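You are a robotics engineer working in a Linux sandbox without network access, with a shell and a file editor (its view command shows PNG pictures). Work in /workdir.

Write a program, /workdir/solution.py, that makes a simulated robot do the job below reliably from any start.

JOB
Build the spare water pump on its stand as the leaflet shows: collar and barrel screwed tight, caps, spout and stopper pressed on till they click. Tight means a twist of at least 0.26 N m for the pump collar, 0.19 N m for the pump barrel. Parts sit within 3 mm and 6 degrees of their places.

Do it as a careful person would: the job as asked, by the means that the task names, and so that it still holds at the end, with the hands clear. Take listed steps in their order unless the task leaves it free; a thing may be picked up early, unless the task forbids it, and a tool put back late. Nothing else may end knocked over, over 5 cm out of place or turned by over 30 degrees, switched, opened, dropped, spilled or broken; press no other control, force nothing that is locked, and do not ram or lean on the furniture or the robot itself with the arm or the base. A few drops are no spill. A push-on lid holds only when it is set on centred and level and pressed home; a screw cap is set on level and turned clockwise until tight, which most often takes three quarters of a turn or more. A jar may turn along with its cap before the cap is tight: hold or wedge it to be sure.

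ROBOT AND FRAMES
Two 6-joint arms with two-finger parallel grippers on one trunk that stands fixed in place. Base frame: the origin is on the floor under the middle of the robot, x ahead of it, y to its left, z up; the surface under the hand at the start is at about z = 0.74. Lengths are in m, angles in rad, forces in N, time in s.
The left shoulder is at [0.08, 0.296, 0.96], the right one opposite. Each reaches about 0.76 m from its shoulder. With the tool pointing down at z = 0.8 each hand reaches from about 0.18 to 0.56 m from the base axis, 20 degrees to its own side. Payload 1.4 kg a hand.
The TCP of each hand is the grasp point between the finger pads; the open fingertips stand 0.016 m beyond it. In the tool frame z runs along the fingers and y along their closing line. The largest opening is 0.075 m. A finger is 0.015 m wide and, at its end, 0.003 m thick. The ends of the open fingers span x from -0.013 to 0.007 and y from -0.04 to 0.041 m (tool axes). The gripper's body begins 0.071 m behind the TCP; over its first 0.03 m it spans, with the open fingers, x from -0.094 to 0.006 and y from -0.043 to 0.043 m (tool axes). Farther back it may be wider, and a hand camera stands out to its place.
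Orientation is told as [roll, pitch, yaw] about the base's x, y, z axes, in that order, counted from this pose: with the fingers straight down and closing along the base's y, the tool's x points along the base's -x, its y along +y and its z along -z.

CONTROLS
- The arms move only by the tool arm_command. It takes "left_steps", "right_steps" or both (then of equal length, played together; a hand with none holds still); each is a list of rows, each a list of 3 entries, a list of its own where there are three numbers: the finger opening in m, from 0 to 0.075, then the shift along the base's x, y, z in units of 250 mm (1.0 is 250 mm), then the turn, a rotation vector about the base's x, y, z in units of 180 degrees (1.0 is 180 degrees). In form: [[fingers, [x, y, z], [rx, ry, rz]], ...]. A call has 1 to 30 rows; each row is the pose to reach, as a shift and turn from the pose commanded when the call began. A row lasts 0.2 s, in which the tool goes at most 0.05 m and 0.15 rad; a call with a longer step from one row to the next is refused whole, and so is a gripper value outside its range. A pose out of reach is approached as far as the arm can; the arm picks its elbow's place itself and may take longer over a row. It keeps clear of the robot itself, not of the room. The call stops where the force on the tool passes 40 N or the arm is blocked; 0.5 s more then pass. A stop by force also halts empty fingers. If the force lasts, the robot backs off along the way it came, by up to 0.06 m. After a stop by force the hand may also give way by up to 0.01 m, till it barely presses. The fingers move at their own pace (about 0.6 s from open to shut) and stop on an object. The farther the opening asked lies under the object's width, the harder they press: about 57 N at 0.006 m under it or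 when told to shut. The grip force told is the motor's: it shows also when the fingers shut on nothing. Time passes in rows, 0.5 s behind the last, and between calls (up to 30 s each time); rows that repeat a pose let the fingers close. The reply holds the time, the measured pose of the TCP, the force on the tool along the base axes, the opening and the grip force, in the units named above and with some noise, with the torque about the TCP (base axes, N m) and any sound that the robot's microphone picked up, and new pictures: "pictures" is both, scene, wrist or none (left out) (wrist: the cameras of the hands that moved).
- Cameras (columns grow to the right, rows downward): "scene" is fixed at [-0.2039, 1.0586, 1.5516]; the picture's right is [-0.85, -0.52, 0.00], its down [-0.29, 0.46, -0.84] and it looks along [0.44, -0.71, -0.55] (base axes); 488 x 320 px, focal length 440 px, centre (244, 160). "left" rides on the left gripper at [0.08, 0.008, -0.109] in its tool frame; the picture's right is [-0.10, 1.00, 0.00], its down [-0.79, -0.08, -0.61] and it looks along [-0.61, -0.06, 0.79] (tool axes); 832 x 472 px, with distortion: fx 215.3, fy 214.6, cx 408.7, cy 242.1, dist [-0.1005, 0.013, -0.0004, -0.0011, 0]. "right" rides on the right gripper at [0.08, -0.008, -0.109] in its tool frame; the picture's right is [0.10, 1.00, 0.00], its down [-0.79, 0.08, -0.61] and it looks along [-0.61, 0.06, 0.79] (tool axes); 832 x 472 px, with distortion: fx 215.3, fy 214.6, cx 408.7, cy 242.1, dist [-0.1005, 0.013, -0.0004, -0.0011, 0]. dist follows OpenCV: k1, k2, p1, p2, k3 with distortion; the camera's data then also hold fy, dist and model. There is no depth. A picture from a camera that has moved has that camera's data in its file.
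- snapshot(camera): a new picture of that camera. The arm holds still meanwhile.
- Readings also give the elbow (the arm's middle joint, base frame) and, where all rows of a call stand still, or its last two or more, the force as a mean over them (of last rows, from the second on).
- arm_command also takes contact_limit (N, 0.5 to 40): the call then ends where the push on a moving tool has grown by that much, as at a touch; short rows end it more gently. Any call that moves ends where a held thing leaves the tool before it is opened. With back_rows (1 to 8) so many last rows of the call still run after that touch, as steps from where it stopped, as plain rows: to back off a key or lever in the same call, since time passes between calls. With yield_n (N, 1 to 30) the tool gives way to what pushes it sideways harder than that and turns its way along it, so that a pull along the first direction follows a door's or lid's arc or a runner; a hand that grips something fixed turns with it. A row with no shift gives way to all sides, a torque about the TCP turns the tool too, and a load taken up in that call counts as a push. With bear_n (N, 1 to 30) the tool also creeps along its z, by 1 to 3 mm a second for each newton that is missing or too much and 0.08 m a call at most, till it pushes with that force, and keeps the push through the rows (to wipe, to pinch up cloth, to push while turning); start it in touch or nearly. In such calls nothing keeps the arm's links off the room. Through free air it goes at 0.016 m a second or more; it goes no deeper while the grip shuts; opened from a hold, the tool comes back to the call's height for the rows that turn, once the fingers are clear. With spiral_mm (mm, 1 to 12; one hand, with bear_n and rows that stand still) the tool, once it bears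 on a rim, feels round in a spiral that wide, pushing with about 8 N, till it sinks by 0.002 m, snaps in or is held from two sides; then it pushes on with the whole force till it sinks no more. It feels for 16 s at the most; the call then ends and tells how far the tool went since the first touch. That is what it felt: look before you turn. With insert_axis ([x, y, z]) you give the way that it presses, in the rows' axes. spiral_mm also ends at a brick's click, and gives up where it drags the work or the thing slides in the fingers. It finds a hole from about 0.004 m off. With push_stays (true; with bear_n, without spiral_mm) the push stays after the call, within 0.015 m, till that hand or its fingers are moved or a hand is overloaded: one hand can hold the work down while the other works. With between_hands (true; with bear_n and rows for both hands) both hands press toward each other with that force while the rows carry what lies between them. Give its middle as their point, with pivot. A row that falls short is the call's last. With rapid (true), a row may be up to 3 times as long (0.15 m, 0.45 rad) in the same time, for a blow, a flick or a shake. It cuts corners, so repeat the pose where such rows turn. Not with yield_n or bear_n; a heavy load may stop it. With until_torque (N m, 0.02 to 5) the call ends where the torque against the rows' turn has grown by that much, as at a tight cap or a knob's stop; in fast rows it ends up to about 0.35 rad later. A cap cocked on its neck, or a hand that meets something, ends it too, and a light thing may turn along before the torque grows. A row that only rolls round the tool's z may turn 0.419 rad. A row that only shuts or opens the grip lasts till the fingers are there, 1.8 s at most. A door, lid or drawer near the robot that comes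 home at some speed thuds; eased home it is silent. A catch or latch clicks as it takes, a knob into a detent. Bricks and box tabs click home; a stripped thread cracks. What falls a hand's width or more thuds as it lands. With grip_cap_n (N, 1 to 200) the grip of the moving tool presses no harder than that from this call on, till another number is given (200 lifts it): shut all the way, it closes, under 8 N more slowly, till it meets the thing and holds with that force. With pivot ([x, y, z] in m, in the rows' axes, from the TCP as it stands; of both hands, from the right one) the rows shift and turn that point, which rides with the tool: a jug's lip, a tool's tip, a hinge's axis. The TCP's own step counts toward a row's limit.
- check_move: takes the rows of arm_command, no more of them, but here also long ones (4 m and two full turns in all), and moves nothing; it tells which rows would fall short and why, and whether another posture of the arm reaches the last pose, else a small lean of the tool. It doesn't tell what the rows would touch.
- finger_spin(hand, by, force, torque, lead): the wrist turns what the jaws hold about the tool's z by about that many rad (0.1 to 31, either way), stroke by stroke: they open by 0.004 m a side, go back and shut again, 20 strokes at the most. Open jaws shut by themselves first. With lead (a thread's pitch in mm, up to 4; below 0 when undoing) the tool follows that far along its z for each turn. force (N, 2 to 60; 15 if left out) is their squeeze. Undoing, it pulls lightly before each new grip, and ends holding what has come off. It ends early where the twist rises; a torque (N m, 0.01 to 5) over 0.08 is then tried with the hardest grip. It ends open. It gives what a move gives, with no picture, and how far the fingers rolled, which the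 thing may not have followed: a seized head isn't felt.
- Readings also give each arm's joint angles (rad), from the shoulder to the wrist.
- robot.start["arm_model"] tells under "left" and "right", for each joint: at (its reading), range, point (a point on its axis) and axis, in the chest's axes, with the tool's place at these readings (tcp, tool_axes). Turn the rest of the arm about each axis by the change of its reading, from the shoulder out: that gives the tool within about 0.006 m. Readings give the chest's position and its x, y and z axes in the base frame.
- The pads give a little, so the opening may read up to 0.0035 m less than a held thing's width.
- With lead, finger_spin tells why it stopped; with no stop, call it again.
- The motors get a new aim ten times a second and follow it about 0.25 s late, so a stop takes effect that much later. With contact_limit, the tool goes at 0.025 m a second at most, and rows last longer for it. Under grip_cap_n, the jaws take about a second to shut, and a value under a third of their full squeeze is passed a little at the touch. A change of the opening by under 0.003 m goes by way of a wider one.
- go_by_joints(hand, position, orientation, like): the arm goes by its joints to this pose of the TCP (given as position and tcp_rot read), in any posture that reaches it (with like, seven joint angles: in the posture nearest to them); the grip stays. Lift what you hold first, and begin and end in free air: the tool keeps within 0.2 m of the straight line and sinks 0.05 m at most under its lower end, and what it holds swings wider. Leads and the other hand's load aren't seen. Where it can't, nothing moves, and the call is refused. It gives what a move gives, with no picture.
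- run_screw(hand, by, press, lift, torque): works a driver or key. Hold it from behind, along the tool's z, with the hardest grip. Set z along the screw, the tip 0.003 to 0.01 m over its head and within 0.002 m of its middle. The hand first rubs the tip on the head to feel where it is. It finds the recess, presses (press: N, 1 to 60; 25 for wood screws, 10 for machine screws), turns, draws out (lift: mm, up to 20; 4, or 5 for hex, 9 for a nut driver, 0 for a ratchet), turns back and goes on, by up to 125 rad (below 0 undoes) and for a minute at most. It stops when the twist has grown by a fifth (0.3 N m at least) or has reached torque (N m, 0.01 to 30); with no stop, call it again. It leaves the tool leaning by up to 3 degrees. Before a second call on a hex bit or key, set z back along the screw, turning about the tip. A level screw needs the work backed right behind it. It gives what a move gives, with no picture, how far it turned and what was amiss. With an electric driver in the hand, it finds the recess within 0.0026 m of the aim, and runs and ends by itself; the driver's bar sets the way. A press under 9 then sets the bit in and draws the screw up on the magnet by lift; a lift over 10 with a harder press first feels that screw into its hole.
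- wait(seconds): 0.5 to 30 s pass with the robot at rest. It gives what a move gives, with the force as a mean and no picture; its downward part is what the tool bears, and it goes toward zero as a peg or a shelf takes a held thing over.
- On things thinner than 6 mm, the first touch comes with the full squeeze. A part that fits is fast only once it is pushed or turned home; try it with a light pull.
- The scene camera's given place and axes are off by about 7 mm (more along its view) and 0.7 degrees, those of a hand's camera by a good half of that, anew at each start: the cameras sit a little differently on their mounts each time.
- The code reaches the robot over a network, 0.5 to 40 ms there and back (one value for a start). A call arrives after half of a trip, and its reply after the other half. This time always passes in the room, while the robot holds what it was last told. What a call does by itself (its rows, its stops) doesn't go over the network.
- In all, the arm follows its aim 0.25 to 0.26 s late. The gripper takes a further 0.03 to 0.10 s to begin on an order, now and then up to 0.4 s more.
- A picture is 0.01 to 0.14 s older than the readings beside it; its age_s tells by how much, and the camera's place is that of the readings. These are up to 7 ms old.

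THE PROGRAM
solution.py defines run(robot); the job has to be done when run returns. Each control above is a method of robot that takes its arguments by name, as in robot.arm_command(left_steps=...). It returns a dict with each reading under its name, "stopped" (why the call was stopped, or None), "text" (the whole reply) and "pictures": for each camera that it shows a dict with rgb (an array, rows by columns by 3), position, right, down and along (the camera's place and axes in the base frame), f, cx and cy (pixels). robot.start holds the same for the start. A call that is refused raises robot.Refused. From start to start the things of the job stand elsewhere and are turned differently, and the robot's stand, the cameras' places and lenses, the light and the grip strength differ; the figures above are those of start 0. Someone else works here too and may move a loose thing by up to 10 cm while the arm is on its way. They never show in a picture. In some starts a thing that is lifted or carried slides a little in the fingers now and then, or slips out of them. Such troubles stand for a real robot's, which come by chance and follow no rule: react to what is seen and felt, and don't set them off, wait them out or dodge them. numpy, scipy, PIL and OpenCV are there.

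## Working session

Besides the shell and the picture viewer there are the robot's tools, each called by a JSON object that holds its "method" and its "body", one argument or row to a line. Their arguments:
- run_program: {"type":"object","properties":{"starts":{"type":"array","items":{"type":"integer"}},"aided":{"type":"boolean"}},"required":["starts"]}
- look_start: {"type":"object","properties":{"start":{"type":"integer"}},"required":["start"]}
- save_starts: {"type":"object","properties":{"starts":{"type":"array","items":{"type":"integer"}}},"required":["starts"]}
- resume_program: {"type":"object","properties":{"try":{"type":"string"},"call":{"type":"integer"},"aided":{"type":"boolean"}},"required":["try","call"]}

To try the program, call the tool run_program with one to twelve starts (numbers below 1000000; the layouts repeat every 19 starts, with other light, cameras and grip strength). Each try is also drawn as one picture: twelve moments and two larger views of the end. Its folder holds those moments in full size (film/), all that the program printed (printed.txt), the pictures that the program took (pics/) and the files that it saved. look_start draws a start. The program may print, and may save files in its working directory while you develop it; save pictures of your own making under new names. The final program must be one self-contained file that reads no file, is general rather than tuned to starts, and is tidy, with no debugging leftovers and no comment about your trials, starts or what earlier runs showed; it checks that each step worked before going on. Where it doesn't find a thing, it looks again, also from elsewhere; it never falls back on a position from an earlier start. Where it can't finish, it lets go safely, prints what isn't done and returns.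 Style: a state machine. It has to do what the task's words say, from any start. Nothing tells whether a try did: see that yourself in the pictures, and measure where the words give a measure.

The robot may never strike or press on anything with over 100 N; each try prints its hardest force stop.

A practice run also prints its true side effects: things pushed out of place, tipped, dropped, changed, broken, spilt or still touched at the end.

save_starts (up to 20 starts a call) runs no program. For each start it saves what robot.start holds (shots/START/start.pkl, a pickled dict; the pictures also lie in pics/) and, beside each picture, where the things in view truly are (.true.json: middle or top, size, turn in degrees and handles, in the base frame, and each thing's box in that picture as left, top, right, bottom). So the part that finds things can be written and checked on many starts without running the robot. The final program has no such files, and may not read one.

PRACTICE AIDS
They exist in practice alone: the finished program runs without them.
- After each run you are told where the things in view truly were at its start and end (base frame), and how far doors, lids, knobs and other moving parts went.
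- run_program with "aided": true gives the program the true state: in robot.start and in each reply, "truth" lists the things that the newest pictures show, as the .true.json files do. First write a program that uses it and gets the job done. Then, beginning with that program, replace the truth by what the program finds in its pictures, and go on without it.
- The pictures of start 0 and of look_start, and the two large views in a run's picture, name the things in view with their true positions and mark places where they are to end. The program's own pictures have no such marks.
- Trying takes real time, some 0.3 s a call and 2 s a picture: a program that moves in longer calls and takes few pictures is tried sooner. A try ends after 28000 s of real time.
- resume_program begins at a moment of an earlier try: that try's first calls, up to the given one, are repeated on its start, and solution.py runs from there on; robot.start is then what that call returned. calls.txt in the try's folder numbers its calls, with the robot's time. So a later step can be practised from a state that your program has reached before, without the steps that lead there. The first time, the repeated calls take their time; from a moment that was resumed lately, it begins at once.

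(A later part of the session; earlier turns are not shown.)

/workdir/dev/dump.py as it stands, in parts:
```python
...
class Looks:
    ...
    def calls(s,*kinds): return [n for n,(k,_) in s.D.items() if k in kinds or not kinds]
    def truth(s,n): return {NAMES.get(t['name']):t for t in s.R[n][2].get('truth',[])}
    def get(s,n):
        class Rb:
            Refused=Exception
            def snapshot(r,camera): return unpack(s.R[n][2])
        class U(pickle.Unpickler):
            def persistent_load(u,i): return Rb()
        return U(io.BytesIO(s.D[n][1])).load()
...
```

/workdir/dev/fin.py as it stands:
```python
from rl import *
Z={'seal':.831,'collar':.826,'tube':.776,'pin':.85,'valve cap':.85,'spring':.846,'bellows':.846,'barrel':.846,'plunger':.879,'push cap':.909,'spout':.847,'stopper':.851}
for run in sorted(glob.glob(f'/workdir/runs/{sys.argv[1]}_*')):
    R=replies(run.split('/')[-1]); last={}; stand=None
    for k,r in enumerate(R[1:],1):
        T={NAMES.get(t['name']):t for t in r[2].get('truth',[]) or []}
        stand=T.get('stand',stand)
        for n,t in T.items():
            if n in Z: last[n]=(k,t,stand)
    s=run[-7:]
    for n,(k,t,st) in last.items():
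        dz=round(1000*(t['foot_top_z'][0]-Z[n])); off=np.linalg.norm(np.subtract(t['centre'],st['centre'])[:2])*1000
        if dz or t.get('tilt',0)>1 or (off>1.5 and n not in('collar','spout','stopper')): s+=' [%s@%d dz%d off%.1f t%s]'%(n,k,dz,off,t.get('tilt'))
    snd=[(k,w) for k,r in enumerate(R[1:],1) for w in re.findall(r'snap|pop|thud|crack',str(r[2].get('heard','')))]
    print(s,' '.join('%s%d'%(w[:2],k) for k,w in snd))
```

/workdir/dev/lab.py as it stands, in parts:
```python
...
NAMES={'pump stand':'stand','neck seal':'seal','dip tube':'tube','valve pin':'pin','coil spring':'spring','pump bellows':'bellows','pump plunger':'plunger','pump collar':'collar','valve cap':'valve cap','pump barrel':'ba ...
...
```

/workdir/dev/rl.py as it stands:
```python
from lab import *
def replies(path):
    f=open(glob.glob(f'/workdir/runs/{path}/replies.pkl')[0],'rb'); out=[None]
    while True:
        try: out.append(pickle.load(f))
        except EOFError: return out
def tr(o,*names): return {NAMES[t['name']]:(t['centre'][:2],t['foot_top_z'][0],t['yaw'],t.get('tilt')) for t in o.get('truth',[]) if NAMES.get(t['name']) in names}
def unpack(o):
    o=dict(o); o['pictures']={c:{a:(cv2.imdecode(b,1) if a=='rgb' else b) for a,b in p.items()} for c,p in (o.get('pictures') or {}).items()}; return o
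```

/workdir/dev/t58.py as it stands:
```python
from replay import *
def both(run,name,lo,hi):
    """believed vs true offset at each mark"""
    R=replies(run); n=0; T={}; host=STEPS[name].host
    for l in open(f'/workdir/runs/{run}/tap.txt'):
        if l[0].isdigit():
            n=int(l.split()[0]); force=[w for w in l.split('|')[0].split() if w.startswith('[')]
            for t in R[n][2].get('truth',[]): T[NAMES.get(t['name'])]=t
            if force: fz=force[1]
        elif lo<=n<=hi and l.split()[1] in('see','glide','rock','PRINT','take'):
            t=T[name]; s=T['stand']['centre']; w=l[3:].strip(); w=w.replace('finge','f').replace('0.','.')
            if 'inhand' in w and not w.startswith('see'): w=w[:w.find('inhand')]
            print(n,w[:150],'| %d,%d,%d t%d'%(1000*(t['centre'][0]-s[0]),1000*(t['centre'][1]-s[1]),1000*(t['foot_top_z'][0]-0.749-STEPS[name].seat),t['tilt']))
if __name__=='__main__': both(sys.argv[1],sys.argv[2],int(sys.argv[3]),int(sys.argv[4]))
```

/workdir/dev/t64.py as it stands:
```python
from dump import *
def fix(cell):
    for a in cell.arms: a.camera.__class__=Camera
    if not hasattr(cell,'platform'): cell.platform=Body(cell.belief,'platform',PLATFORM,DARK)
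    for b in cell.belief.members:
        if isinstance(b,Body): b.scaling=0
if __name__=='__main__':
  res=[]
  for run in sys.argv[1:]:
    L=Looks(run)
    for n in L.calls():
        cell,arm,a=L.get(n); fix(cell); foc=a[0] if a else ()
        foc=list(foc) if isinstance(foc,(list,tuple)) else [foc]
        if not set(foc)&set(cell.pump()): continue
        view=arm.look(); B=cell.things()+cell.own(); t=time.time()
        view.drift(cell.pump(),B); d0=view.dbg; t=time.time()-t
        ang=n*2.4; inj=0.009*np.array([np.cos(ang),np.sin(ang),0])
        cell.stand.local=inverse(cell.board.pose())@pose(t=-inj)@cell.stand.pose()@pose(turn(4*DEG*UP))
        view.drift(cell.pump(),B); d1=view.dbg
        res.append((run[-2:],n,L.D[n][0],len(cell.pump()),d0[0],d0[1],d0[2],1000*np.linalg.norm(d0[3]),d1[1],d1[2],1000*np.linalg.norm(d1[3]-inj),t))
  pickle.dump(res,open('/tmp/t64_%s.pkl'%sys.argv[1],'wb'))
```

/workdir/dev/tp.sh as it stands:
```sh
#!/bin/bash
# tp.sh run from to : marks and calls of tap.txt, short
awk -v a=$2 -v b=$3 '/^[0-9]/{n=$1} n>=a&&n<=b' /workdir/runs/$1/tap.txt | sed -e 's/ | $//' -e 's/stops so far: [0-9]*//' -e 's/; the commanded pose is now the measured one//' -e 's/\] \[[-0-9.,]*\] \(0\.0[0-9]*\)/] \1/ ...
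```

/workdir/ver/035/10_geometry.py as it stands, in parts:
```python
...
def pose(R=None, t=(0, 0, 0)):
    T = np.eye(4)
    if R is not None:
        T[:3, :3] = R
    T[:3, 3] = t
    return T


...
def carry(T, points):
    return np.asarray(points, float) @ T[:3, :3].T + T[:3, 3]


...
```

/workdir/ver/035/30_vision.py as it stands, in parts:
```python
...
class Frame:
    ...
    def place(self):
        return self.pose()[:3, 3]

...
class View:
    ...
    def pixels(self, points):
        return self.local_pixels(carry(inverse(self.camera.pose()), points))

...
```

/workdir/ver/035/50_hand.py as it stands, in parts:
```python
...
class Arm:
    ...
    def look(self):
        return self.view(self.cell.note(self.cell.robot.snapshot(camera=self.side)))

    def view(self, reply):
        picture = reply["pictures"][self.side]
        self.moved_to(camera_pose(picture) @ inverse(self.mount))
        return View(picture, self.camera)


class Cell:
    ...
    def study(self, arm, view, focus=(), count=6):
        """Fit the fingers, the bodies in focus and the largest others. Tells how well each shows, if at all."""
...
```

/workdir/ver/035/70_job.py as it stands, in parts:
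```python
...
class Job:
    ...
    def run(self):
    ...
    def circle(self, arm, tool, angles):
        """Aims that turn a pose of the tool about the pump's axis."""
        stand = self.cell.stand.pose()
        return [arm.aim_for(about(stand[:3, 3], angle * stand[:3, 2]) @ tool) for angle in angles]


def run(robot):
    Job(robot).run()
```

{"method": "run_program", "body": {
  "starts": [54,55,56,57,58,59,60,61,62,63,64,65],
  "aided": true
}}

```text
start 54: the program ran to its end; ended at 1518 s after 608 calls; force stops 0; side effects: none; picture: runs/035_start54/film.png
truly, at the start (base frame, m): pump stand middle [0.369, -0.027, 0.794], turned 38.0 degrees; neck seal middle [0.318, 0.221, 0.754], turned -134.0 degrees; dip tube middle [0.339, 0.294, 0.791], turned -90.0 degrees; valve pin middle [0.531, 0.062, 0.758], turned -173.0 degrees; coil spring middle [0.403, 0.318, 0.766], turned -17.0 degrees; pump bellows middle [0.503, 0.194, 0.769], turned 80.0 degrees; pump plunger middle [0.549, -0.113, 0.769], turned -114.0 degrees; pump collar middle [0.531, 0.34, 0.766], turned 7.0 degrees; valve cap middle [0.328, 0.352, 0.76], turned 137.0 degrees; pump barrel middle [0.514, -0.352, 0.771], turned -95.0 degrees; push cap middle [0.367, 0.129, 0.758], turned 143.0 degrees; pump spout middle [0.405, -0.171, 0.784], turned -89.0 degrees; vent stopper middle [0.362, -0.334, 0.761], turned 126.0 degrees; pump board middle [0.435, 0.069, 0.759], turned -89.0 degrees
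truly, at the end (base frame, m): pump stand middle [0.369, -0.027, 0.794], turned 37.0 degrees; pump plunger middle [0.368, -0.027, 0.899], turned -89.0 degrees; pump collar middle [0.368, -0.029, 0.843], turned -31.0 degrees; pump barrel middle [0.369, -0.027, 0.871], turned -21.0 degrees; push cap middle [0.368, -0.027, 0.918], turned 126.0 degrees; pump spout middle [0.331, -0.091, 0.879], turned -31.0 degrees; vent stopper middle [0.388, 0.006, 0.863], turned -164.0 degrees; white lead middle [0.544, -0.54, 0.743]; white plug middle [0.635, -0.504, 0.747], turned -90.0 degrees
 seal:L12 u colla:L12 ussssss tube:L24 u pin:L24 ur valve:L12 u sprin:L12 u bello:L12 urrrr <311 Setback: the bellows doesn't go in.>u plung:R24 u barre:R24 urssssss push :L12 u spout:R24 u stopp:R12 u <587 Setback: the stopper doesn't go in.>u <608 The pump is built.> calls 608 cpu 151 mem 200

start 55: the program ran to its end; ended at 1547 s after 649 calls; force stops 0; side effects: none; picture: runs/035_start55/film.png
truly, at the start (base frame, m): pump stand middle [0.481, 0.004, 0.794], turned -102.0 degrees; neck seal middle [0.434, 0.439, 0.754], turned -152.0 degrees; dip tube middle [0.391, 0.175, 0.791], turned 117.0 degrees; valve pin middle [0.301, 0.383, 0.758], turned 106.0 degrees; coil spring middle [0.301, 0.09, 0.766], turned 50.0 degrees; pump bellows middle [0.278, -0.047, 0.769], turned 119.0 degrees; pump plunger middle [0.46, -0.351, 0.769], turned -106.0 degrees; pump collar middle [0.504, 0.276, 0.766], turned -24.0 degrees; valve cap middle [0.411, 0.372, 0.76], turned -62.0 degrees; pump barrel middle [0.545, -0.354, 0.77], turned 65.0 degrees; push cap middle [0.255, -0.215, 0.758], turned 8.0 degrees; pump spout middle [0.35, -0.19, 0.784], turned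 -91.0 degrees; vent stopper middle [0.26, -0.171, 0.761], turned 96.0 degrees; pump board middle [0.388, 0.05, 0.759], turned -91.0 degrees
truly, at the end (base frame, m): pump stand middle [0.386, -0.065, 0.794], turned -104.0 degrees; pump plunger middle [0.385, -0.066, 0.899], turned -66.0 degrees; pump collar middle [0.384, -0.066, 0.843], turned -69.0 degrees; pump barrel middle [0.386, -0.065, 0.871], turned 117.0 degrees; push cap middle [0.385, -0.066, 0.918], turned -44.0 degrees; pump spout middle [0.316, -0.091, 0.879], turned -69.0 degrees; vent stopper middle [0.421, -0.051, 0.863], turned -175.0 degrees; white lead middle [0.494, -0.54, 0.743]; white plug middle [0.585, -0.504, 0.747], turned -90.0 degrees; white plug middle [0.585, -0.576, 0.747], turned -90.0 degrees
 SLIDE stand:R24 seal:L12 u colla:L12 ussssss tube:L24 u pin:L12 u valve:L12 u sprin:R12 u bello:R12 u plung:R12 u barre:R36 ussssss push :R12 u spout:R12 u stopp:R12 ur <520 Setback: the stopper doesn't go in.>u <545 Setback: the stopper doesn't go in.>ur <570 Setback: the stopper doesn't go in.>u <600 Setback: the stopper doesn't go in.> stopp:R12 u <649 The pump is built.> calls 649 cpu 139 mem 205

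start 56: the program ran to its end; ended at 1938 s after 689 calls; force stops 0; side effects: none; picture: runs/035_start56/film.png
truly, at the start (base frame, m): pump stand middle [0.381, 0.039, 0.794], turned -89.0 degrees; neck seal middle [0.29, 0.301, 0.754], turned -123.0 degrees; dip tube middle [0.323, 0.417, 0.791], turned 83.0 degrees; valve pin middle [0.263, 0.235, 0.758], turned -168.0 degrees; coil spring middle [0.253, 0.119, 0.766], turned -57.0 degrees; pump bellows middle [0.51, -0.396, 0.76], turned -143.0 degrees; pump plunger middle [0.343, -0.295, 0.769], turned -98.0 degrees; pump collar middle [0.439, 0.32, 0.766], turned 149.0 degrees; valve cap middle [0.368, -0.078, 0.76], turned 36.0 degrees; pump barrel middle [0.519, -0.232, 0.77], turned -31.0 degrees; push cap middle [0.232, 0.021, 0.758], turned 98.0 degrees; pump spout middle [0.3, -0.202, 0.784], turned -89.0 degrees; vent stopper middle [0.267, -0.297, 0.761], turned -24.0 degrees; pump board middle [0.331, 0.038, 0.759], turned -89.0 degrees; white lead middle [0.444, -0.54, 0.743]; pump leaflet middle [0.618, 0.052, 0.873], turned -92.0 degrees
truly, at the end (base frame, m): pump stand middle [0.381, 0.039, 0.794], turned -89.0 degrees; coil spring middle [0.38, 0.04, 0.863], turned -10.0 degrees; pump bellows middle [0.359, 0.232, 0.769], turned -93.0 degrees; pump plunger middle [0.343, -0.295, 0.769], turned -98.0 degrees; pump collar middle [0.38, 0.037, 0.843], turned -34.0 degrees; valve cap middle [0.38, 0.04, 0.861], turned 43.0 degrees; pump barrel middle [0.52, -0.232, 0.77], turned -32.0 degrees; push cap middle [0.232, 0.021, 0.758], turned 98.0 degrees; pump spout middle [0.3, -0.202, 0.784], turned -89.0 degrees; vent stopper middle [0.267, -0.297, 0.761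], turned -24.0 degrees; white lead middle [0.444, -0.54, 0.743]; white plug middle [0.535, -0.504, 0.747], turned -90.0 degrees; white plug middle [0.535, -0.576, 0.747], turned -90.0 degrees; red plug middle [0.54, -0.694, 0.747], turned -90.0 degrees
 seal:L0 u <28 The stand has shifted.> <32 The stand has shifted.>r colla:L12 ussssss tube:L12 u pin:L12 <172 The pin was not at its place; found it again.> <172 Setback: the pin has moved.> pin:L-80 <175 The pin was not at its place; found it again.> <175 Setback: the pin has moved.> pin:R-80 pin:R80 u valve:L12 u sprin:L12 ur bello:R-50 urrrr <328 Setback: the bellows doesn't go in.>urrrr <357 Setback: the bellows doesn't go in.>urrrr <377 Setback: the bellows doesn't go in.> bello:R12 urrrr <415 Setback: the bellows doesn't go in.>urrrr <445 Setback: the bellows doesn't go in.>urrrr <469 Setback: the bellows doesn't go in.> bello:L12 urrrr <508 Setback: the bellows doesn't go in.>urrrr <526 Setback: the bellows doesn't go in.>urrrr <545 Setback: the bellows doesn't go in.> bello:L24 urrrr <584 Setback: the bellows doesn't go in.>urrrr <602 Setback: the bellows doesn't go in.>urrrr <626 Setback: the bellows doesn't go in.> bello:L0 urrrr <661 Setback: the bellows doesn't go in.>urrrr <679 Setback: the bellows doesn't go in.> <689 Not done: bellows, plunger, barrel, push cap, spout, stopper.> calls 689 cpu 199 mem 204

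start 57: the program ran to its end; ended at 1273 s after 517 calls; force stops 0; side effects: none; picture: runs/035_start57/film.png
truly, at the start (base frame, m): pump stand middle [0.428, 0.158, 0.794], turned -179.0 degrees; neck seal middle [0.293, 0.393, 0.754], turned 64.0 degrees; dip tube middle [0.223, 0.268, 0.791], turned 111.0 degrees; valve pin middle [0.248, 0.33, 0.758], turned 155.0 degrees; coil spring middle [0.269, 0.205, 0.766], turned -142.0 degrees; pump bellows middle [0.275, 0.085, 0.769], turned -76.0 degrees; pump plunger middle [0.336, 0.032, 0.769], turned 179.0 degrees; pump collar middle [0.475, 0.396, 0.766], turned -108.0 degrees; valve cap middle [0.292, 0.143, 0.76], turned 155.0 degrees; pump barrel middle [0.403, -0.029, 0.774], turned -94.0 degrees; push cap middle [0.324, -0.077, 0.758], turned -34.0 degrees; pump spout middle [0.308, -0.141, 0.784], turned -90.0 degrees; vent stopper middle [0.217, 0.069, 0.761], turned 55.0 degrees; pump board middle [0.342, 0.099, 0.759], turned -90.0 degrees; pump leaflet middle [0.665, 0.138, 0.873], turned -90.0 degrees
truly, at the end (base frame, m): pump stand middle [0.426, 0.155, 0.794], turned 179.0 degrees; pump plunger middle [0.426, 0.155, 0.899], turned -162.0 degrees; pump collar middle [0.424, 0.156, 0.843], turned -115.0 degrees; pump barrel middle [0.426, 0.155, 0.871], turned -74.0 degrees; push cap middle [0.426, 0.155, 0.918], turned -105.0 degrees; pump spout middle [0.358, 0.186, 0.879], turned -115.0 degrees; white lead middle [0.444, -0.49, 0.743]; white plug middle [0.535, -0.454, 0.747], turned -90.0 degrees; white plug middle [0.535, -0.526, 0.747], turned -90.0 degrees; red plug middle [0.54, -0.644, 0.747], turned -90.0 degrees; loudspeaker middle [0.663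, -0.45, 0.816], turned -90.0 degrees
 seal:L0 u colla:L0 ussssss tube:L12 u pin:L0 u valve:L12 u sprin:L12 u bello:L12 u plung:L12 u barre:L12 ussssss push :L12 u spout:L24 u stopp:L12 u <517 The pump is built.> calls 517 cpu 120 mem 200

start 58: the program ran to its end; ended at 1353 s after 511 calls; force stops 0; side effects: none; picture: runs/035_start58/film.png
truly, at the start (base frame, m): pump stand middle [0.273, 0.069, 0.794], turned 52.0 degrees; neck seal middle [0.314, 0.395, 0.754], turned -171.0 degrees; dip tube middle [0.489, 0.387, 0.791], turned -13.0 degrees; valve pin middle [0.297, 0.543, 0.758], turned 151.0 degrees; coil spring middle [0.468, 0.479, 0.766], turned 134.0 degrees; pump bellows middle [0.434, -0.022, 0.769], turned -66.0 degrees; pump plunger middle [0.276, -0.217, 0.769], turned -157.0 degrees; pump collar middle [0.37, 0.293, 0.766], turned 76.0 degrees; valve cap middle [0.205, 0.454, 0.76], turned -86.0 degrees; pump barrel middle [0.392, -0.226, 0.774], turned -141.0 degrees; push cap middle [0.27, 0.249, 0.758], turned 155.0 degrees; pump spout middle [0.304, -0.082, 0.784], turned -90.0 degrees; vent stopper middle [0.213, -0.118, 0.761], turned 66.0 degrees; pump board middle [0.338, 0.158, 0.759], turned -90.0 degrees
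truly, at the end (base frame, m): pump stand middle [0.272, 0.069, 0.794], turned 51.0 degrees; pump plunger middle [0.271, 0.069, 0.899], turned -173.0 degrees; pump collar middle [0.271, 0.067, 0.843], turned -31.0 degrees; pump barrel middle [0.272, 0.069, 0.871], turned -109.0 degrees; push cap middle [0.271, 0.069, 0.918], turned -176.0 degrees; pump spout middle [0.233, 0.005, 0.879], turned -31.0 degrees; vent stopper middle [0.292, 0.101, 0.863], turned 112.0 degrees; white lead middle [0.444, -0.44, 0.743]; white plug middle [0.535, -0.476, 0.747], turned -90.0 degrees; white plug middle [0.535, -0.404, 0.747], turned -90.0 degrees; pump board middle [0.338, 0.158, 0.759], turned -90.0 degrees; red plug middle [0.54, -0.594, 0.747], turned -90.0 degrees
 seal:L0 <16 The seal was not at its place; found it again.> <16 Setback: the seal has moved.> seal:L0 <19 The seal was not at its place; found it again.> <19 Setback: the seal has moved.> seal:L0 ur colla:L0 ussssss tube:L12 u pin:L0 u valve:L-15 u sprin:L0 u bello:L12 urr plung:R12 u barre:R12 ussssss push :L0 u spout:R12 u stopp:L-15 u <511 The pump is built.> calls 511 cpu 169 mem 202

start 59: the program ran to its end; ended at 1397 s after 555 calls; force stops 0; side effects: none; picture: runs/035_start59/film.png
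truly, at the start (base frame, m): pump stand middle [0.348, 0.017, 0.794], turned -21.0 degrees; neck seal middle [0.195, -0.007, 0.754], turned -174.0 degrees; dip tube middle [0.405, 0.309, 0.791], turned 26.0 degrees; valve pin middle [0.329, 0.41, 0.758], turned -82.0 degrees; coil spring middle [0.236, 0.422, 0.766], turned -148.0 degrees; pump bellows middle [0.621, -0.131, 0.76], turned 168.0 degrees; pump plunger middle [0.398, -0.166, 0.769], turned 46.0 degrees; pump collar middle [0.232, 0.16, 0.766], turned -103.0 degrees; valve cap middle [0.365, 0.24, 0.76], turned -122.0 degrees; pump barrel middle [0.23, -0.279, 0.774], turned -158.0 degrees; push cap middle [0.252, 0.24, 0.758], turned 5.0 degrees; pump spout middle [0.292, -0.155, 0.784], turned -91.0 degrees; vent stopper middle [0.471, -0.252, 0.761], turned 60.0 degrees; pump board middle [0.33, 0.084, 0.759], turned -91.0 degrees; white lead middle [0.444, -0.49, 0.743]; white plug middle [0.535, -0.454, 0.747], turned -90.0 degrees
truly, at the end (base frame, m): pump stand middle [0.347, 0.016, 0.794], turned -22.0 degrees; pump plunger middle [0.347, 0.015, 0.899], turned 74.0 degrees; pump collar middle [0.346, 0.015, 0.843], turned -46.0 degrees; pump barrel middle [0.347, 0.016, 0.871], turned 142.0 degrees; push cap middle [0.347, 0.015, 0.918], turned 52.0 degrees; pump spout middle [0.293, -0.036, 0.879], turned -46.0 degrees; vent stopper middle [0.374, 0.042, 0.863], turned 3.0 degrees; white lead middle [0.444, -0.49, 0.743]; white plug middle [0.535, -0.454, 0.747], turned -90.0 degrees; white plug middle [0.535, -0.526, 0.747], turned -90.0 degrees; red plug middle [0.54, -0.644, 0.747], turned -90.0 degrees; loudspeaker middle [0.663, -0.45, 0.816], turned -90.0 degrees
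 seal:R-15 u colla:L-15 ussssss tube:L12 ur pin:L0 u valve:L12 u sprin:L0 u bello:R44 u plung:R12 u barre:R-15 ussssss push :L12 u spout:R12 u stopp:L52 u <555 The pump is built.> calls 555 cpu 153 mem 199

start 60: the program ran to its end; ended at 1332 s after 542 calls; force stops 0; side effects: none; picture: runs/035_start60/film.png
truly, at the start (base frame, m): pump stand middle [0.481, 0.025, 0.794], turned -94.0 degrees; neck seal middle [0.303, 0.198, 0.754], turned -80.0 degrees; dip tube middle [0.438, 0.403, 0.791], turned -40.0 degrees; valve pin middle [0.391, -0.097, 0.758], turned 81.0 degrees; coil spring middle [0.312, 0.306, 0.766], turned -105.0 degrees; pump bellows middle [0.312, -0.168, 0.769], turned 143.0 degrees; pump plunger middle [0.458, -0.258, 0.769], turned 71.0 degrees; pump collar middle [0.442, 0.21, 0.766], turned 103.0 degrees; valve cap middle [0.657, 0.254, 0.751], turned -120.0 degrees; pump barrel middle [0.539, -0.401, 0.772], turned 119.0 degrees; push cap middle [0.39, -0.187, 0.758], turned -174.0 degrees; pump spout middle [0.353, -0.24, 0.784], turned -90.0 degrees; vent stopper middle [0.301, -0.399, 0.761], turned 38.0 degrees; pump board middle [0.388, 0.0, 0.759], turned -90.0 degrees; white lead middle [0.494, -0.59, 0.743]; white plug middle [0.585, -0.554, 0.747], turned -90.0 degrees
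truly, at the end (base frame, m): pump stand middle [0.391, 0.011, 0.794], turned -88.0 degrees; pump plunger middle [0.391, 0.011, 0.899], turned 90.0 degrees; pump collar middle [0.39, 0.009, 0.843], turned -24.0 degrees; pump barrel middle [0.391, 0.011, 0.871], turned -157.0 degrees; push cap middle [0.391, 0.011, 0.918], turned 179.0 degrees; pump spout middle [0.361, -0.058, 0.879], turned -23.0 degrees; vent stopper middle [0.406, 0.045, 0.863], turned -10.0 degrees; white lead middle [0.494, -0.59, 0.743]; white plug middle [0.585, -0.554, 0.747], turned -90.0 degrees; white plug middle [0.585, -0.626, 0.747], turned -90.0 degrees
 SLIDE stand:L12 seal:L0 u colla:L0 ussssss tube:L12 u pin:R12 u valve:L44 u sprin:L12 u bello:R12 ur plung:R12 u barre:R24 ussssss push :R12 u spout:R24 urrr stopp:R0 stopp:L36 u <542 The pump is built.> calls 542 cpu 140 mem 202

start 61: the program ran to its end; ended at 1584 s after 635 calls; force stops 0; side effects: none; picture: runs/035_start61/film.png
truly, at the start (base frame, m): pump stand middle [0.401, 0.003, 0.794], turned -134.0 degrees; neck seal middle [0.468, 0.351, 0.754], turned 167.0 degrees; dip tube middle [0.243, 0.243, 0.791], turned -157.0 degrees; valve pin middle [0.491, 0.217, 0.758], turned 84.0 degrees; coil spring middle [0.516, 0.264, 0.762], turned 122.0 degrees; pump bellows middle [0.339, -0.406, 0.769], turned 25.0 degrees; pump plunger middle [0.464, -0.423, 0.766], turned 65.0 degrees; pump collar middle [0.224, 0.061, 0.766], turned 88.0 degrees; valve cap middle [0.297, 0.361, 0.76], turned -43.0 degrees; pump barrel middle [0.366, -0.162, 0.774], turned -174.0 degrees; push cap middle [0.466, -0.257, 0.758], turned 54.0 degrees; pump spout middle [0.303, -0.24, 0.784], turned -90.0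 degrees; vent stopper middle [0.198, -0.187, 0.761], turned -24.0 degrees; pump board middle [0.338, 0.0, 0.759], turned -90.0 degrees; pump leaflet middle [0.64, -0.097, 0.873], turned -87.0 degrees
truly, at the end (base frame, m): pump stand middle [0.359, -0.001, 0.794], turned -138.0 degrees; pump plunger middle [0.359, -0.001, 0.899], turned 141.0 degrees; pump collar middle [0.359, -0.003, 0.843], turned 4.0 degrees; pump barrel middle [0.359, -0.001, 0.871], turned -155.0 degrees; push cap middle [0.359, -0.001, 0.918], turned 87.0 degrees; pump spout middle [0.364, -0.075, 0.879], turned 4.0 degrees; vent stopper middle [0.356, 0.037, 0.863], turned -102.0 degrees; white lead middle [0.444, -0.59, 0.743]; white plug middle [0.535, -0.554, 0.747], turned -90.0 degrees; white plug middle [0.535, -0.626, 0.747], turned -90.0 degrees
 SLIDE stand:R12 seal:L0 u colla:R-15 ussssss tube:L12 u pin:L12 u valve:L12 <207 The spring was not at its place.>ur SEARCH sprin:L24 ur bello:R12 ur plung:R12 u barre:R12 ussssss push :R12 u spout:R12 u stopp:L-15 u <547 Setback: the stopper doesn't go in.>u <572 Setback: the stopper doesn't go in.>u <596 Setback: the stopper doesn't go in.> stopp:L36 u <635 The pump is built.> calls 635 cpu 163 mem 212

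start 62: the program ran to its end; ended at 1353 s after 554 calls; force stops 0; side effects: none; picture: runs/035_start62/film.png
truly, at the start (base frame, m): pump stand middle [0.426, 0.161, 0.794], turned -90.0 degrees; neck seal middle [0.51, 0.277, 0.754], turned -8.0 degrees; dip tube middle [0.256, 0.41, 0.791], turned 7.0 degrees; valve pin middle [0.395, 0.568, 0.758], turned -123.0 degrees; coil spring middle [0.318, 0.399, 0.766], turned -47.0 degrees; pump bellows middle [0.24, 0.132, 0.769], turned 135.0 degrees; pump plunger middle [0.287, 0.02, 0.769], turned -114.0 degrees; pump collar middle [0.417, 0.38, 0.766], turned -73.0 degrees; valve cap middle [0.501, 0.444, 0.76], turned 72.0 degrees; pump barrel middle [0.466, 0.036, 0.774], turned -24.0 degrees; push cap middle [0.312, 0.304, 0.758], turned -176.0 degrees; pump spout middle [0.34, -0.079, 0.784], turned -90.0 degrees; vent stopper middle [0.364, -0.204, 0.761], turned -43.0 degrees; pump board middle [0.376, 0.161, 0.759], turned -90.0 degrees; pump leaflet middle [0.695, 0.225, 0.873], turned -93.0 degrees
truly, at the end (base frame, m): pump stand middle [0.423, 0.158, 0.794], turned -93.0 degrees; pump plunger middle [0.423, 0.157, 0.899], turned -62.0 degrees; pump collar middle [0.422, 0.157, 0.843], turned -41.0 degrees; pump barrel middle [0.423, 0.158, 0.871], turned -17.0 degrees; push cap middle [0.423, 0.157, 0.918], turned -97.0 degrees; pump spout middle [0.373, 0.103, 0.879], turned -44.0 degrees; vent stopper middle [0.448, 0.187, 0.863], turned -112.0 degrees; white lead middle [0.494, -0.44, 0.743]; white plug middle [0.585, -0.476, 0.747], turned -90.0 degrees; white plug middle [0.585, -0.404, 0.747], turned -90.0 degrees; pump board middle [0.376, 0.161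, 0.759], turned -90.0 degrees; red plug middle [0.59, -0.594, 0.747], turned -90.0 degrees
 seal:L0 u colla:L0 ussssss tube:L12 ur pin:L0 u valve:L0 <202 The valve cap was not at its place; found it again.> <202 Setback: the valve cap has moved.> <203 Setback: no way was found to move the valve cap.> SEARCH valve:L12 u sprin:L12 u bello:L0 ur plung:L12 u barre:L12 ussssss push :L0 u spout:R36 urrrr <488 Setback: the spout doesn't go in.>u stopp:L52 u <554 The pump is built.> calls 554 cpu 129 mem 212

start 63: the program ran to its end; ended at 1352 s after 552 calls; force stops 0; side effects: none; picture: runs/035_start63/film.png
truly, at the start (base frame, m): pump stand middle [0.424, 0.084, 0.794], turned -162.0 degrees; neck seal middle [0.254, 0.483, 0.754], turned -113.0 degrees; dip tube middle [0.199, 0.345, 0.791], turned 72.0 degrees; valve pin middle [0.25, 0.1, 0.758], turned 18.0 degrees; coil spring middle [0.555, 0.356, 0.757], turned 159.0 degrees; pump bellows middle [0.425, -0.081, 0.769], turned 111.0 degrees; pump plunger middle [0.245, 0.011, 0.769], turned -104.0 degrees; pump collar middle [0.414, 0.521, 0.764], turned -72.0 degrees; valve cap middle [0.391, 0.433, 0.76], turned -16.0 degrees; pump barrel middle [0.208, -0.191, 0.774], turned -24.0 degrees; push cap middle [0.266, 0.167, 0.758], turned 40.0 degrees; pump spout middle [0.304, -0.14, 0.784], turned -90.0 degrees; vent stopper middle [0.474, -0.212, 0.761], turned -144.0 degrees; pump board middle [0.338, 0.1, 0.759], turned -90.0 degrees; white lead middle [0.444, -0.49, 0.743]; pump leaflet middle [0.641, 0.083, 0.873], turned -93.0 degrees
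truly, at the end (base frame, m): pump stand middle [0.423, 0.083, 0.794], turned -163.0 degrees; pump collar middle [0.422, 0.082, 0.843], turned -37.0 degrees; pump barrel middle [0.423, 0.083, 0.871], turned 166.0 degrees; push cap middle [0.423, 0.083, 0.918], turned 77.0 degrees; pump spout middle [0.379, 0.023, 0.879], turned -36.0 degrees; white lead middle [0.444, -0.49, 0.743]; white plug middle [0.535, -0.454, 0.747], turned -90.0 degrees; white plug middle [0.535, -0.526, 0.747], turned -90.0 degrees; red plug middle [0.54, -0.644, 0.747], turned -90.0 degrees; loudspeaker middle [0.663, -0.45, 0.816], turned -90.0 degrees
 seal:L0 u colla:L0 ussssss tube:L-15 ur pin:L0 u valve:L12 u sprin:L0 ur bello:L24 urrrr plung:L12 u barre:L-15 ussssss push :L12 u spout:R24 u stopp:L44 u <517 Setback: the stopper doesn't sit right.> stopp:L0 u <552 The pump is built.> calls 552 cpu 121 mem 202

start 64: the program ran to its end; ended at 1360 s after 548 calls; force stops 0; side effects: none; picture: runs/035_start64/film.png
truly, at the start (base frame, m): pump stand middle [0.385, 0.152, 0.794], turned -90.0 degrees; neck seal middle [0.282, 0.549, 0.754], turned 151.0 degrees; dip tube middle [0.48, 0.4, 0.791], turned 83.0 degrees; valve pin middle [0.468, 0.091, 0.758], turned -9.0 degrees; coil spring middle [0.341, 0.259, 0.766], turned 108.0 degrees; pump bellows middle [0.221, 0.202, 0.769], turned -170.0 degrees; pump plunger middle [0.393, -0.084, 0.769], turned -169.0 degrees; pump collar middle [0.438, 0.548, 0.766], turned 80.0 degrees; valve cap middle [0.26, 0.475, 0.76], turned -153.0 degrees; pump barrel middle [0.385, -0.193, 0.774], turned 38.0 degrees; push cap middle [0.353, 0.348, 0.758], turned 110.0 degrees; pump spout middle [0.302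, -0.089, 0.784], turned -90.0 degrees; vent stopper middle [0.341, -0.268, 0.752], turned 156.0 degrees; pump board middle [0.335, 0.151, 0.759], turned -90.0 degrees; white lead middle [0.444, -0.44, 0.743]; white plug middle [0.535, -0.404, 0.747], turned -90.0 degrees
truly, at the end (base frame, m): pump stand middle [0.385, 0.152, 0.794], turned -90.0 degrees; pump plunger middle [0.385, 0.151, 0.899], turned -149.0 degrees; pump collar middle [0.383, 0.151, 0.843], turned -67.0 degrees; pump barrel middle [0.385, 0.152, 0.871], turned 76.0 degrees; push cap middle [0.385, 0.151, 0.918], turned 134.0 degrees; pump spout middle [0.316, 0.123, 0.879], turned -67.0 degrees; vent stopper middle [0.42, 0.166, 0.863], turned -81.0 degrees; white lead middle [0.444, -0.44, 0.743]; white plug middle [0.535, -0.476, 0.747], turned -90.0 degrees; white plug middle [0.535, -0.404, 0.747], turned -90.0 degrees; red plug middle [0.54, -0.594, 0.747], turned -90.0 degrees; pump board middle [0.335, 0.151, 0.759], turned -90.0 degrees; loudspeaker middle [0.663, -0.4, 0.816], turned -90.0 degrees
 seal:L0 <23 The tube was not at its place; found it again.>u colla:L0 ussssss tube:L12 u pin:L0 u valve:L0 u sprin:L0 <234 The spring was not at its place; found it again.> <234 Setback: the spring has moved.> sprin:L0 u bello:L0 u plung:L12 u barre:R36 urssssss push :L0 u spout:L12 u stopp:R0 stopp:L0 u <548 The pump is built.> calls 548 cpu 146 mem 201

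start 65: the program ran to its end; ended at 1368 s after 559 calls; force stops 0; side effects: none; picture: runs/035_start65/film.png
truly, at the start (base frame, m): pump stand middle [0.486, 0.157, 0.794], turned 73.0 degrees; neck seal middle [0.36, 0.165, 0.754], turned 107.0 degrees; dip tube middle [0.323, 0.539, 0.791], turned -150.0 degrees; coil spring middle [0.553, 0.38, 0.766], turned -70.0 degrees; pump bellows middle [0.301, 0.058, 0.769], turned -3.0 degrees; pump plunger middle [0.468, -0.172, 0.769], turned 174.0 degrees; pump collar middle [0.334, 0.261, 0.766], turned 159.0 degrees; valve cap middle [0.498, 0.386, 0.76], turned 173.0 degrees; pump barrel middle [0.335, -0.123, 0.774], turned -106.0 degrees; push cap middle [0.438, 0.351, 0.758], turned 107.0 degrees; pump spout middle [0.404, -0.04, 0.784], turned -90.0 degrees; vent stopper middle [0.358, 0.037, 0.761], turned 12.0 degrees; white lead middle [0.544, -0.39, 0.743]; pump board middle [0.438, 0.2, 0.759], turned -90.0 degrees; white plug middle [0.635, -0.354, 0.747], turned -90.0 degrees
truly, at the end (base frame, m): pump stand middle [0.482, 0.161, 0.794], turned 77.0 degrees; pump plunger middle [0.482, 0.161, 0.899], turned -146.0 degrees; pump collar middle [0.481, 0.161, 0.843], turned -97.0 degrees; pump barrel middle [0.482, 0.161, 0.871], turned -56.0 degrees; push cap middle [0.482, 0.161, 0.918], turned 86.0 degrees; pump spout middle [0.409, 0.171, 0.879], turned -98.0 degrees; white lead middle [0.544, -0.39, 0.743]; pump board middle [0.438, 0.2, 0.759], turned -90.0 degrees; white plug middle [0.635, -0.426, 0.747], turned -90.0 degrees; white plug middle [0.635, -0.354, 0.747], turned -90.0 degrees
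 seal:L0 SLIDE stand:L0 seal:L12 u colla:L0 ussssss tube:L12 u pin:L24 ur valve:L12 u sprin:L12 u bello:L12 ur plung:R44 u barre:L12 urrrr <394 Setback: the barrel doesn't go in.> <399 The barrel has slid in the fingers.>ussssss push :L12 u spout:L12 u stopp:L12 u <559 The pump is built.> calls 559 cpu 115 mem 201
```

```bash
cd /workdir/dev; python fin.py 035; (nohup python dump.py 035_start56 035_start55 035_start63 035_start62 > /tmp/d1.txt 2>&1 &) ; python - <<'E'
from rl import *
R=replies('035_start56'); last=None
for n,r in enumerate(R[1:],1):
    for t in r[2].get('truth',[]) or []:
        if NAMES.get(t['name'])=='bellows':
            s=(t['centre'],t.get('tilt'),t['foot_top_z'])
            if last is None or s[1]!=last[1] and (abs(s[1]-last[1])>4) or (abs(s[2][0]-last[2][0])>0.02): print(n,s); last=s
E
python t58.py 035_start56 bellows 296 330 | cut -c1-190
```

```text
start54 sn237 sn503 sn542 sn602
start55 sn251 sn453 sn486 sn642
start56 [pin@689 dz0 off1.0 t180] [bellows@689 dz-97 off194.2 t180] [plunger@689 dz-130 off336.2 t0] [barrel@689 dz-108 off304.6 t11] [push cap@689 dz-160 off150.1 t0] [spout@689 dz-95 off254.2 t0] [stopper@689 dz-102 off354.8 t0] sn252
start57 sn233 sn450 sn483 sn511
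start58 sn223 sn441 sn471 sn505
start59 sn239 sn471 sn512 sn547
start60 sn240 sn455 sn484 sn536
start61 sn230 sn465 sn503 sn629
start62 sn247 sn456 sn506 sn547
start63 sn234 sn448 sn486 sn513 po514 sn531 po532 sn546
start64 sn225 sn453 sn491 sn542
start65 sn254 sn499 sn527 sn553
1 ([0.51, -0.396, 0.76], 90, [0.732, 0.787])
300 ([0.509, -0.395, 0.799], 91, [0.771, 0.827])
302 ([0.477, -0.137, 0.906], 132, [0.878, 0.935])
303 ([0.386, 0.037, 0.919], 178, [0.898, 0.939])
381 ([0.397, -0.153, 0.876], 126, [0.842, 0.91])
382 ([0.407, -0.135, 0.807], 179, [0.787, 0.827])
384 ([0.408, -0.136, 0.775], 179, [0.755, 0.795])
397 ([0.404, -0.136, 0.801], 177, [0.78, 0.822])
399 ([0.38, 0.04, 0.927], 177, [0.906, 0.948])
403 ([0.379, 0.039, 0.904], 179, [0.883, 0.924])
417 ([0.383, 0.037, 0.93], 178, [0.909, 0.95])
423 ([0.38, 0.039, 0.903], 180, [0.883, 0.924])
449 ([0.384, 0.038, 0.925], 179, [0.905, 0.946])
453 ([0.38, 0.041, 0.903], 179, [0.883, 0.923])
471 ([0.382, 0.039, 0.93], 179, [0.909, 0.95])
473 ([0.314, -0.11, 0.797], 179, [0.777, 0.818])
475 ([0.32, -0.112, 0.772], 179, [0.752, 0.792])
490 ([0.32, -0.111, 0.802], 180, [0.782, 0.823])
492 ([0.376, 0.037, 0.919], 179, [0.898, 0.939])
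549 ([0.354, 0.232, 0.8], 179, [0.779, 0.82])
551 ([0.357, 0.233, 0.772], 180, [0.752, 0.792])
563 ([0.357, 0.232, 0.803], 179, [0.783, 0.824])
565 ([0.377, 0.044, 0.924], 179, [0.904, 0.944])
569 ([0.38, 0.039, 0.903], 179, [0.883, 0.924])
630 ([0.357, 0.234, 0.801], 180, [0.781, 0.821])
632 ([0.357, 0.233, 0.772], 179, [0.752, 0.793])
644 ([0.359, 0.231, 0.802], 180, [0.782, 0.823])
646 ([0.38, 0.045, 0.927], 179, [0.907, 0.947])
650 ([0.383, 0.039, 0.904], 180, [0.884, 0.924])
663 ([0.385, 0.036, 0.927], 179, [0.907, 0.947])
669 ([0.381, 0.04, 0.905], 180, [0.885, 0.925])
681 ([0.359, 0.231, 0.809], 179, [0.789, 0.829])
683 ([0.358, 0.234, 0.773], 179, [0.753, 0.793])
301 see r f .41 bello .36  inhand(-1.8,.0,9.5) p-47.2 | 128,-434,-74 t91
304 see r f .47 holde .28 colla .63 bello .65 spout .69 barre .73 plung .69  seat(-.0,.3,56.9) t2.9 inhand(-2.3,-.1,9.9) p-47.5 | 5,-2,52 t178
306 see l f .92 holde .26 stand .16 colla .83 bello .35 sprin .37 spout .32  seat(.3,-.5,54.7) t2.9 inhand(-3.9,.1,12.2) p-47.5 | 5,-1,52 t178
309 see l f .92 holde .14 stand .15 colla .82 bello .25 sprin .32 spout .31  seat(2.1,.3,37.6) t.5 inhand(-4.4,.1,13.1) p-47.8 | 6,0,37 t179
310 see r f .47 holde .33 colla .69 bello .57 spout .67 barre .66 plung .64  seat(1.8,1.5,37.9) t.7 inhand(-4.1,.1,12.8) p-47.8 | 6,0,37 t179
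314 see l f .92 holde .13 stand .15 colla .81 bello .33 sprin .37 spout .30  seat(1.0,2.0,39.4) t.5 inhand(-4.2,.1,13.0) p-47.9 | 4,3,38 t178
315 see r f .47 holde .40 colla .74 bello .66 spout .64 barre .69 plung .64  seat(.7,3.7,39.2) t.6 inhand(-4.1,.1,13.0) p-48.1 | 4,3,38 t178
318 see l f .92 holde .12 stand .14 colla .81 bello .29 sprin .38 spout .30  seat(.3,-.1,36.8) t.1 inhand(-4.2,.1,13.1) p-48.1 | 3,1,35 t178
319 see r f .46 holde .34 colla .72 bello .66 spout .63 barre .70 plung .62  seat(.2,1.2,36.5) t.2 inhand(-4.1,.2,13.1) p-48.3 | 3,1,35 t178
323 glide  seat(2.2,1.0,35.4) t1.1  | 5,2,34 t177
324 glide  seat(2.8,.7,35.2) t1.5  | 5,2,34 t177
325 rock  seat(1.9,-1.7,35.7) t1.2  | 4,-1,34 t177
326 rock  seat(2.6,-.9,35.8) t.9  | 5,0,34 t177
327 rock  seat(2.1,-.8,35.8) t.9  | 5,-1,34 t177
328 rock  seat(3.4,-.5,35.6) t1.0  | 7,-1,34 t177
328 PRINT Setback: the bellows doesn't go in. | 7,-1,34 t177
```

```bash
cd /workdir/dev; python - <<'E'
from rl import *
R=replies('035_start56'); last=None
for n,r in enumerate(R[1:200],1):
    for t in r[2].get('truth',[]) or []:
        if NAMES.get(t['name'])=='pin':
            s=(t['centre'],t.get('tilt'),t['yaw'])
            if s!=last: print(n,r[2].get('time_s'),s); last=s
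print({k:v for k,v in t.items()})
E
./tp.sh 035_start56 164 176 150; cat > t70.py <<'E'
from rl import *
def zoom(run,n,name,half=22,size=264,gain=1.6):
    R=replies(run); r=unpack(R[n][2]); side,pic=next(iter(r['pictures'].items()))
    t=next(t for t in r['truth'] if NAMES.get(t['name'])==name); b=t.get('box') or t['boxes'][side]
    c=np.array([(b[0]+b[2])/2,(b[1]+b[3])/2]); h=max(half,0.75*max(b[2]-b[0],b[3]-b[1]))
    im=cv2.getRectSubPix(pic['rgb'],(int(2*h),int(2*h)),tuple(c)); im=cv2.resize(np.uint8(np.clip(im*gain,0,255)),(size,size),interpolation=cv2.INTER_CUBIC)
    cv2.putText(im,'%s %d t%s'%(run[-2:],n,t.get('tilt')),(3,14),0,0.5,(255,255,0)); return im
E
ls ../shots/0/pics | head; python - <<'E'
import json,glob
print(json.load(open(glob.glob('/workdir/shots/0/pics/*right*.true.json')[0]))[:2] if isinstance(json.load(open(glob.glob('/workdir/shots/0/pics/*right*.true.json')[0])),list) else str(json.load(open(glob.glob('/workdir/shots/0/pics/*right*.true.json')[0])))[:600])
E
```

```text
1 1.2 ([0.263, 0.235, 0.758], 0, -168.0)
171 438.4 ([0.3, 0.167, 0.756], 90, -132.0)
172 None ([0.299, 0.166, 0.756], 90, -132.0)
173 444.8 ([0.289, 0.14, 0.756], 90, 42.0)
184 499.9 ([0.288, 0.139, 0.756], 90, 42.0)
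185 502.0 ([0.287, 0.137, 0.782], 90, 42.0)
187 520.7 ([0.371, -0.104, 0.906], 76, 154.0)
188 523.2 ([0.404, -0.154, 0.794], 89, -180.0)
190 527.5 ([0.409, -0.154, 0.761], 89, -179.0)
191 529.8 ([0.41, -0.156, 0.755], 90, -179.0)
{'name': 'white plug', 'centre': [0.535, -0.504, 0.747], 'size': [0.015, 0.015, 0.069], 'yaw': -90.0, 'tilt': 90, 'foot_top_z': [0.74, 0.755]}
164 left_=3 [0.3812,0.0408,0.8688] [-3.0,2.1,-0.8] 0.0288
165 left_=11 [0.3815,0.0394,0.9114] [4.6,-3.7,1.3] 0.0288
## STATE check tube
## see l finge 0.75 holde 0.09 stand 0.21 colla 0.79 tube 0.78 spout 0.69 push  0.49  seat(-0.0,-0.6,-1.2) t0.4
## see r finge 0.60 holde 0.22 stand 0.42 colla 0.74 tube 0.59 push  0.58 sprin 0.44  seat(-0.5,-0.3,-0.5) t0.4
## PRINT The tube is in place.
168 left_=18 [0.2937,0.464,1.0218] [2.9,0.6,2.0] 0.0288
169 right=30 [0.3099,-0.4148,1.0024] [0.8,0.3,-1.1] 0.03
170 right=6 [0.2901,-0.4571,1.0145] [0.4,-0.5,-0.7] 0.03
## STATE pick pin
## take pin:L12 open 18 cost 0.2
171 left_=25 [0.2662,0.237,0.8092] [1.2,1.1,0.8] 0.0309
## PRINT The pin was not at its place; found it again.
## PRINT Setback: the pin has moved.
## STATE recover pin
173 left_=26 [0.2914,0.4585,1.0216] [-1.2,-0.5,-1.7] 0.0309
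## STATE pick pin
## take pin:L-80 open 18 cost 2.4
174 left_=17 [0.3025,0.1741,0.8107] [0.0,0.4,1.2] 0.0309
## PRINT The pin was not at its place; found it again.
## PRINT Setback: the pin has moved.
## STATE recover pin
176 left_=18 [0.2897,0.4618,1.0163] [1.2,0.2,-0.9] 0.0309
## STATE pick pin
## take pin:R-80 open 12 cost 4.7
000_left.json
000_left.png
000_left.true.json
000_right.json
000_right.png
000_right.true.json
000_scene.json
000_scene.png
000_scene.true.json
{'time_s': 0.0, 'things': [{'name': 'pump stand', 'centre': [0.428, 0.158, 0.794], 'size': [0.14, 0.12, 0.09], 'yaw': -179.0, 'tilt': 0, 'foot_top_z': [0.749, 0.839], 'box': [450, 201, 529, 273]}, {'name': 'neck seal', 'centre': [0.293, 0.393, 0.754], 'size': [0.047, 0.047, 0.011], 'yaw': 64.0, 'tilt': 0, 'foot_top_z': [0.749, 0.76], 'box': [613, 179, 640, 205]}, {'name': 'dip tube', 'centre': [0.223, 0.268, 0.791], 'size': [0.027, 0.027, 0.084], 'yaw': 111.0, 'tilt': 0, 'foot_top_z': [0.749, 0.833], 'box': [588, 135, 642, 169]}, {'name': 'valve pin', 'centre': [0.248, 0.33, 0.758], 'size': [0
```

```bash
cd /workdir/dev; cat > t70.py <<'E'
from t64 import *
def zoom(L,n,name,size=300,gain=1.8,k=1.25):
    cell,arm,a=L.get(n); fix(cell); p=cell.parts[name]; view=arm.look()
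    try: cell.study(arm,view,[p])
    except Exception as e: print(e)
    c=carry(p.pose(),p.middle); h=int(k*p.size*view.focal[0]/np.linalg.norm(c-view.camera.place())+4); px=view.pixels(c)
    im=cv2.getRectSubPix(view.image,(2*h,2*h),tuple(np.rint(px)-0.5)); im=cv2.resize(np.uint8(np.clip(im*float(gain),0,255)),(size,size),interpolation=cv2.INTER_CUBIC)
    top=(view.pixels(carry(p.pose(),2.2*p.middle))-np.rint(px)+h+0.5)*size/2/h
    cv2.circle(im,tuple(int(v) for v in top),3,(0,255,255),-1)
    cv2.putText(im,'%s %d t%s'%(L.run[-2:],n,L.truth(n).get(name,L.truth(n-1).get(name,{})).get('tilt')),(3,14),0,0.5,(255,255,0)); return im
E
sleep 100; ls ../ck | grep 035; python - <<'E'
from t70 import *
L=Looks('035_start56'); print([(n,L.D[n][0]) for n in L.calls() if 175<n<225])
M=Looks('034_start41'); print([(n,M.D[n][0]) for n in M.calls() if 190<n<240])
E
```

```text
Traceback (most recent call last):
  File "<stdin>", line 2, in <module>
  File "/workdir/dev/dump.py", line 23, in __init__
    def __init__(s,run): s.run=run; s.D=pickle.load(open(f'/workdir/ck/looks_{run}.pkl','rb')); s.R=replies(run)
                                                    ~~~~^^^^^^^^^^^^^^^^^^^^^^^^^^^^^^^^^^^^^
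FileNotFoundError: [Errno 2] No such file or directory: '/workdir/ck/looks_035_start56.pkl'
```

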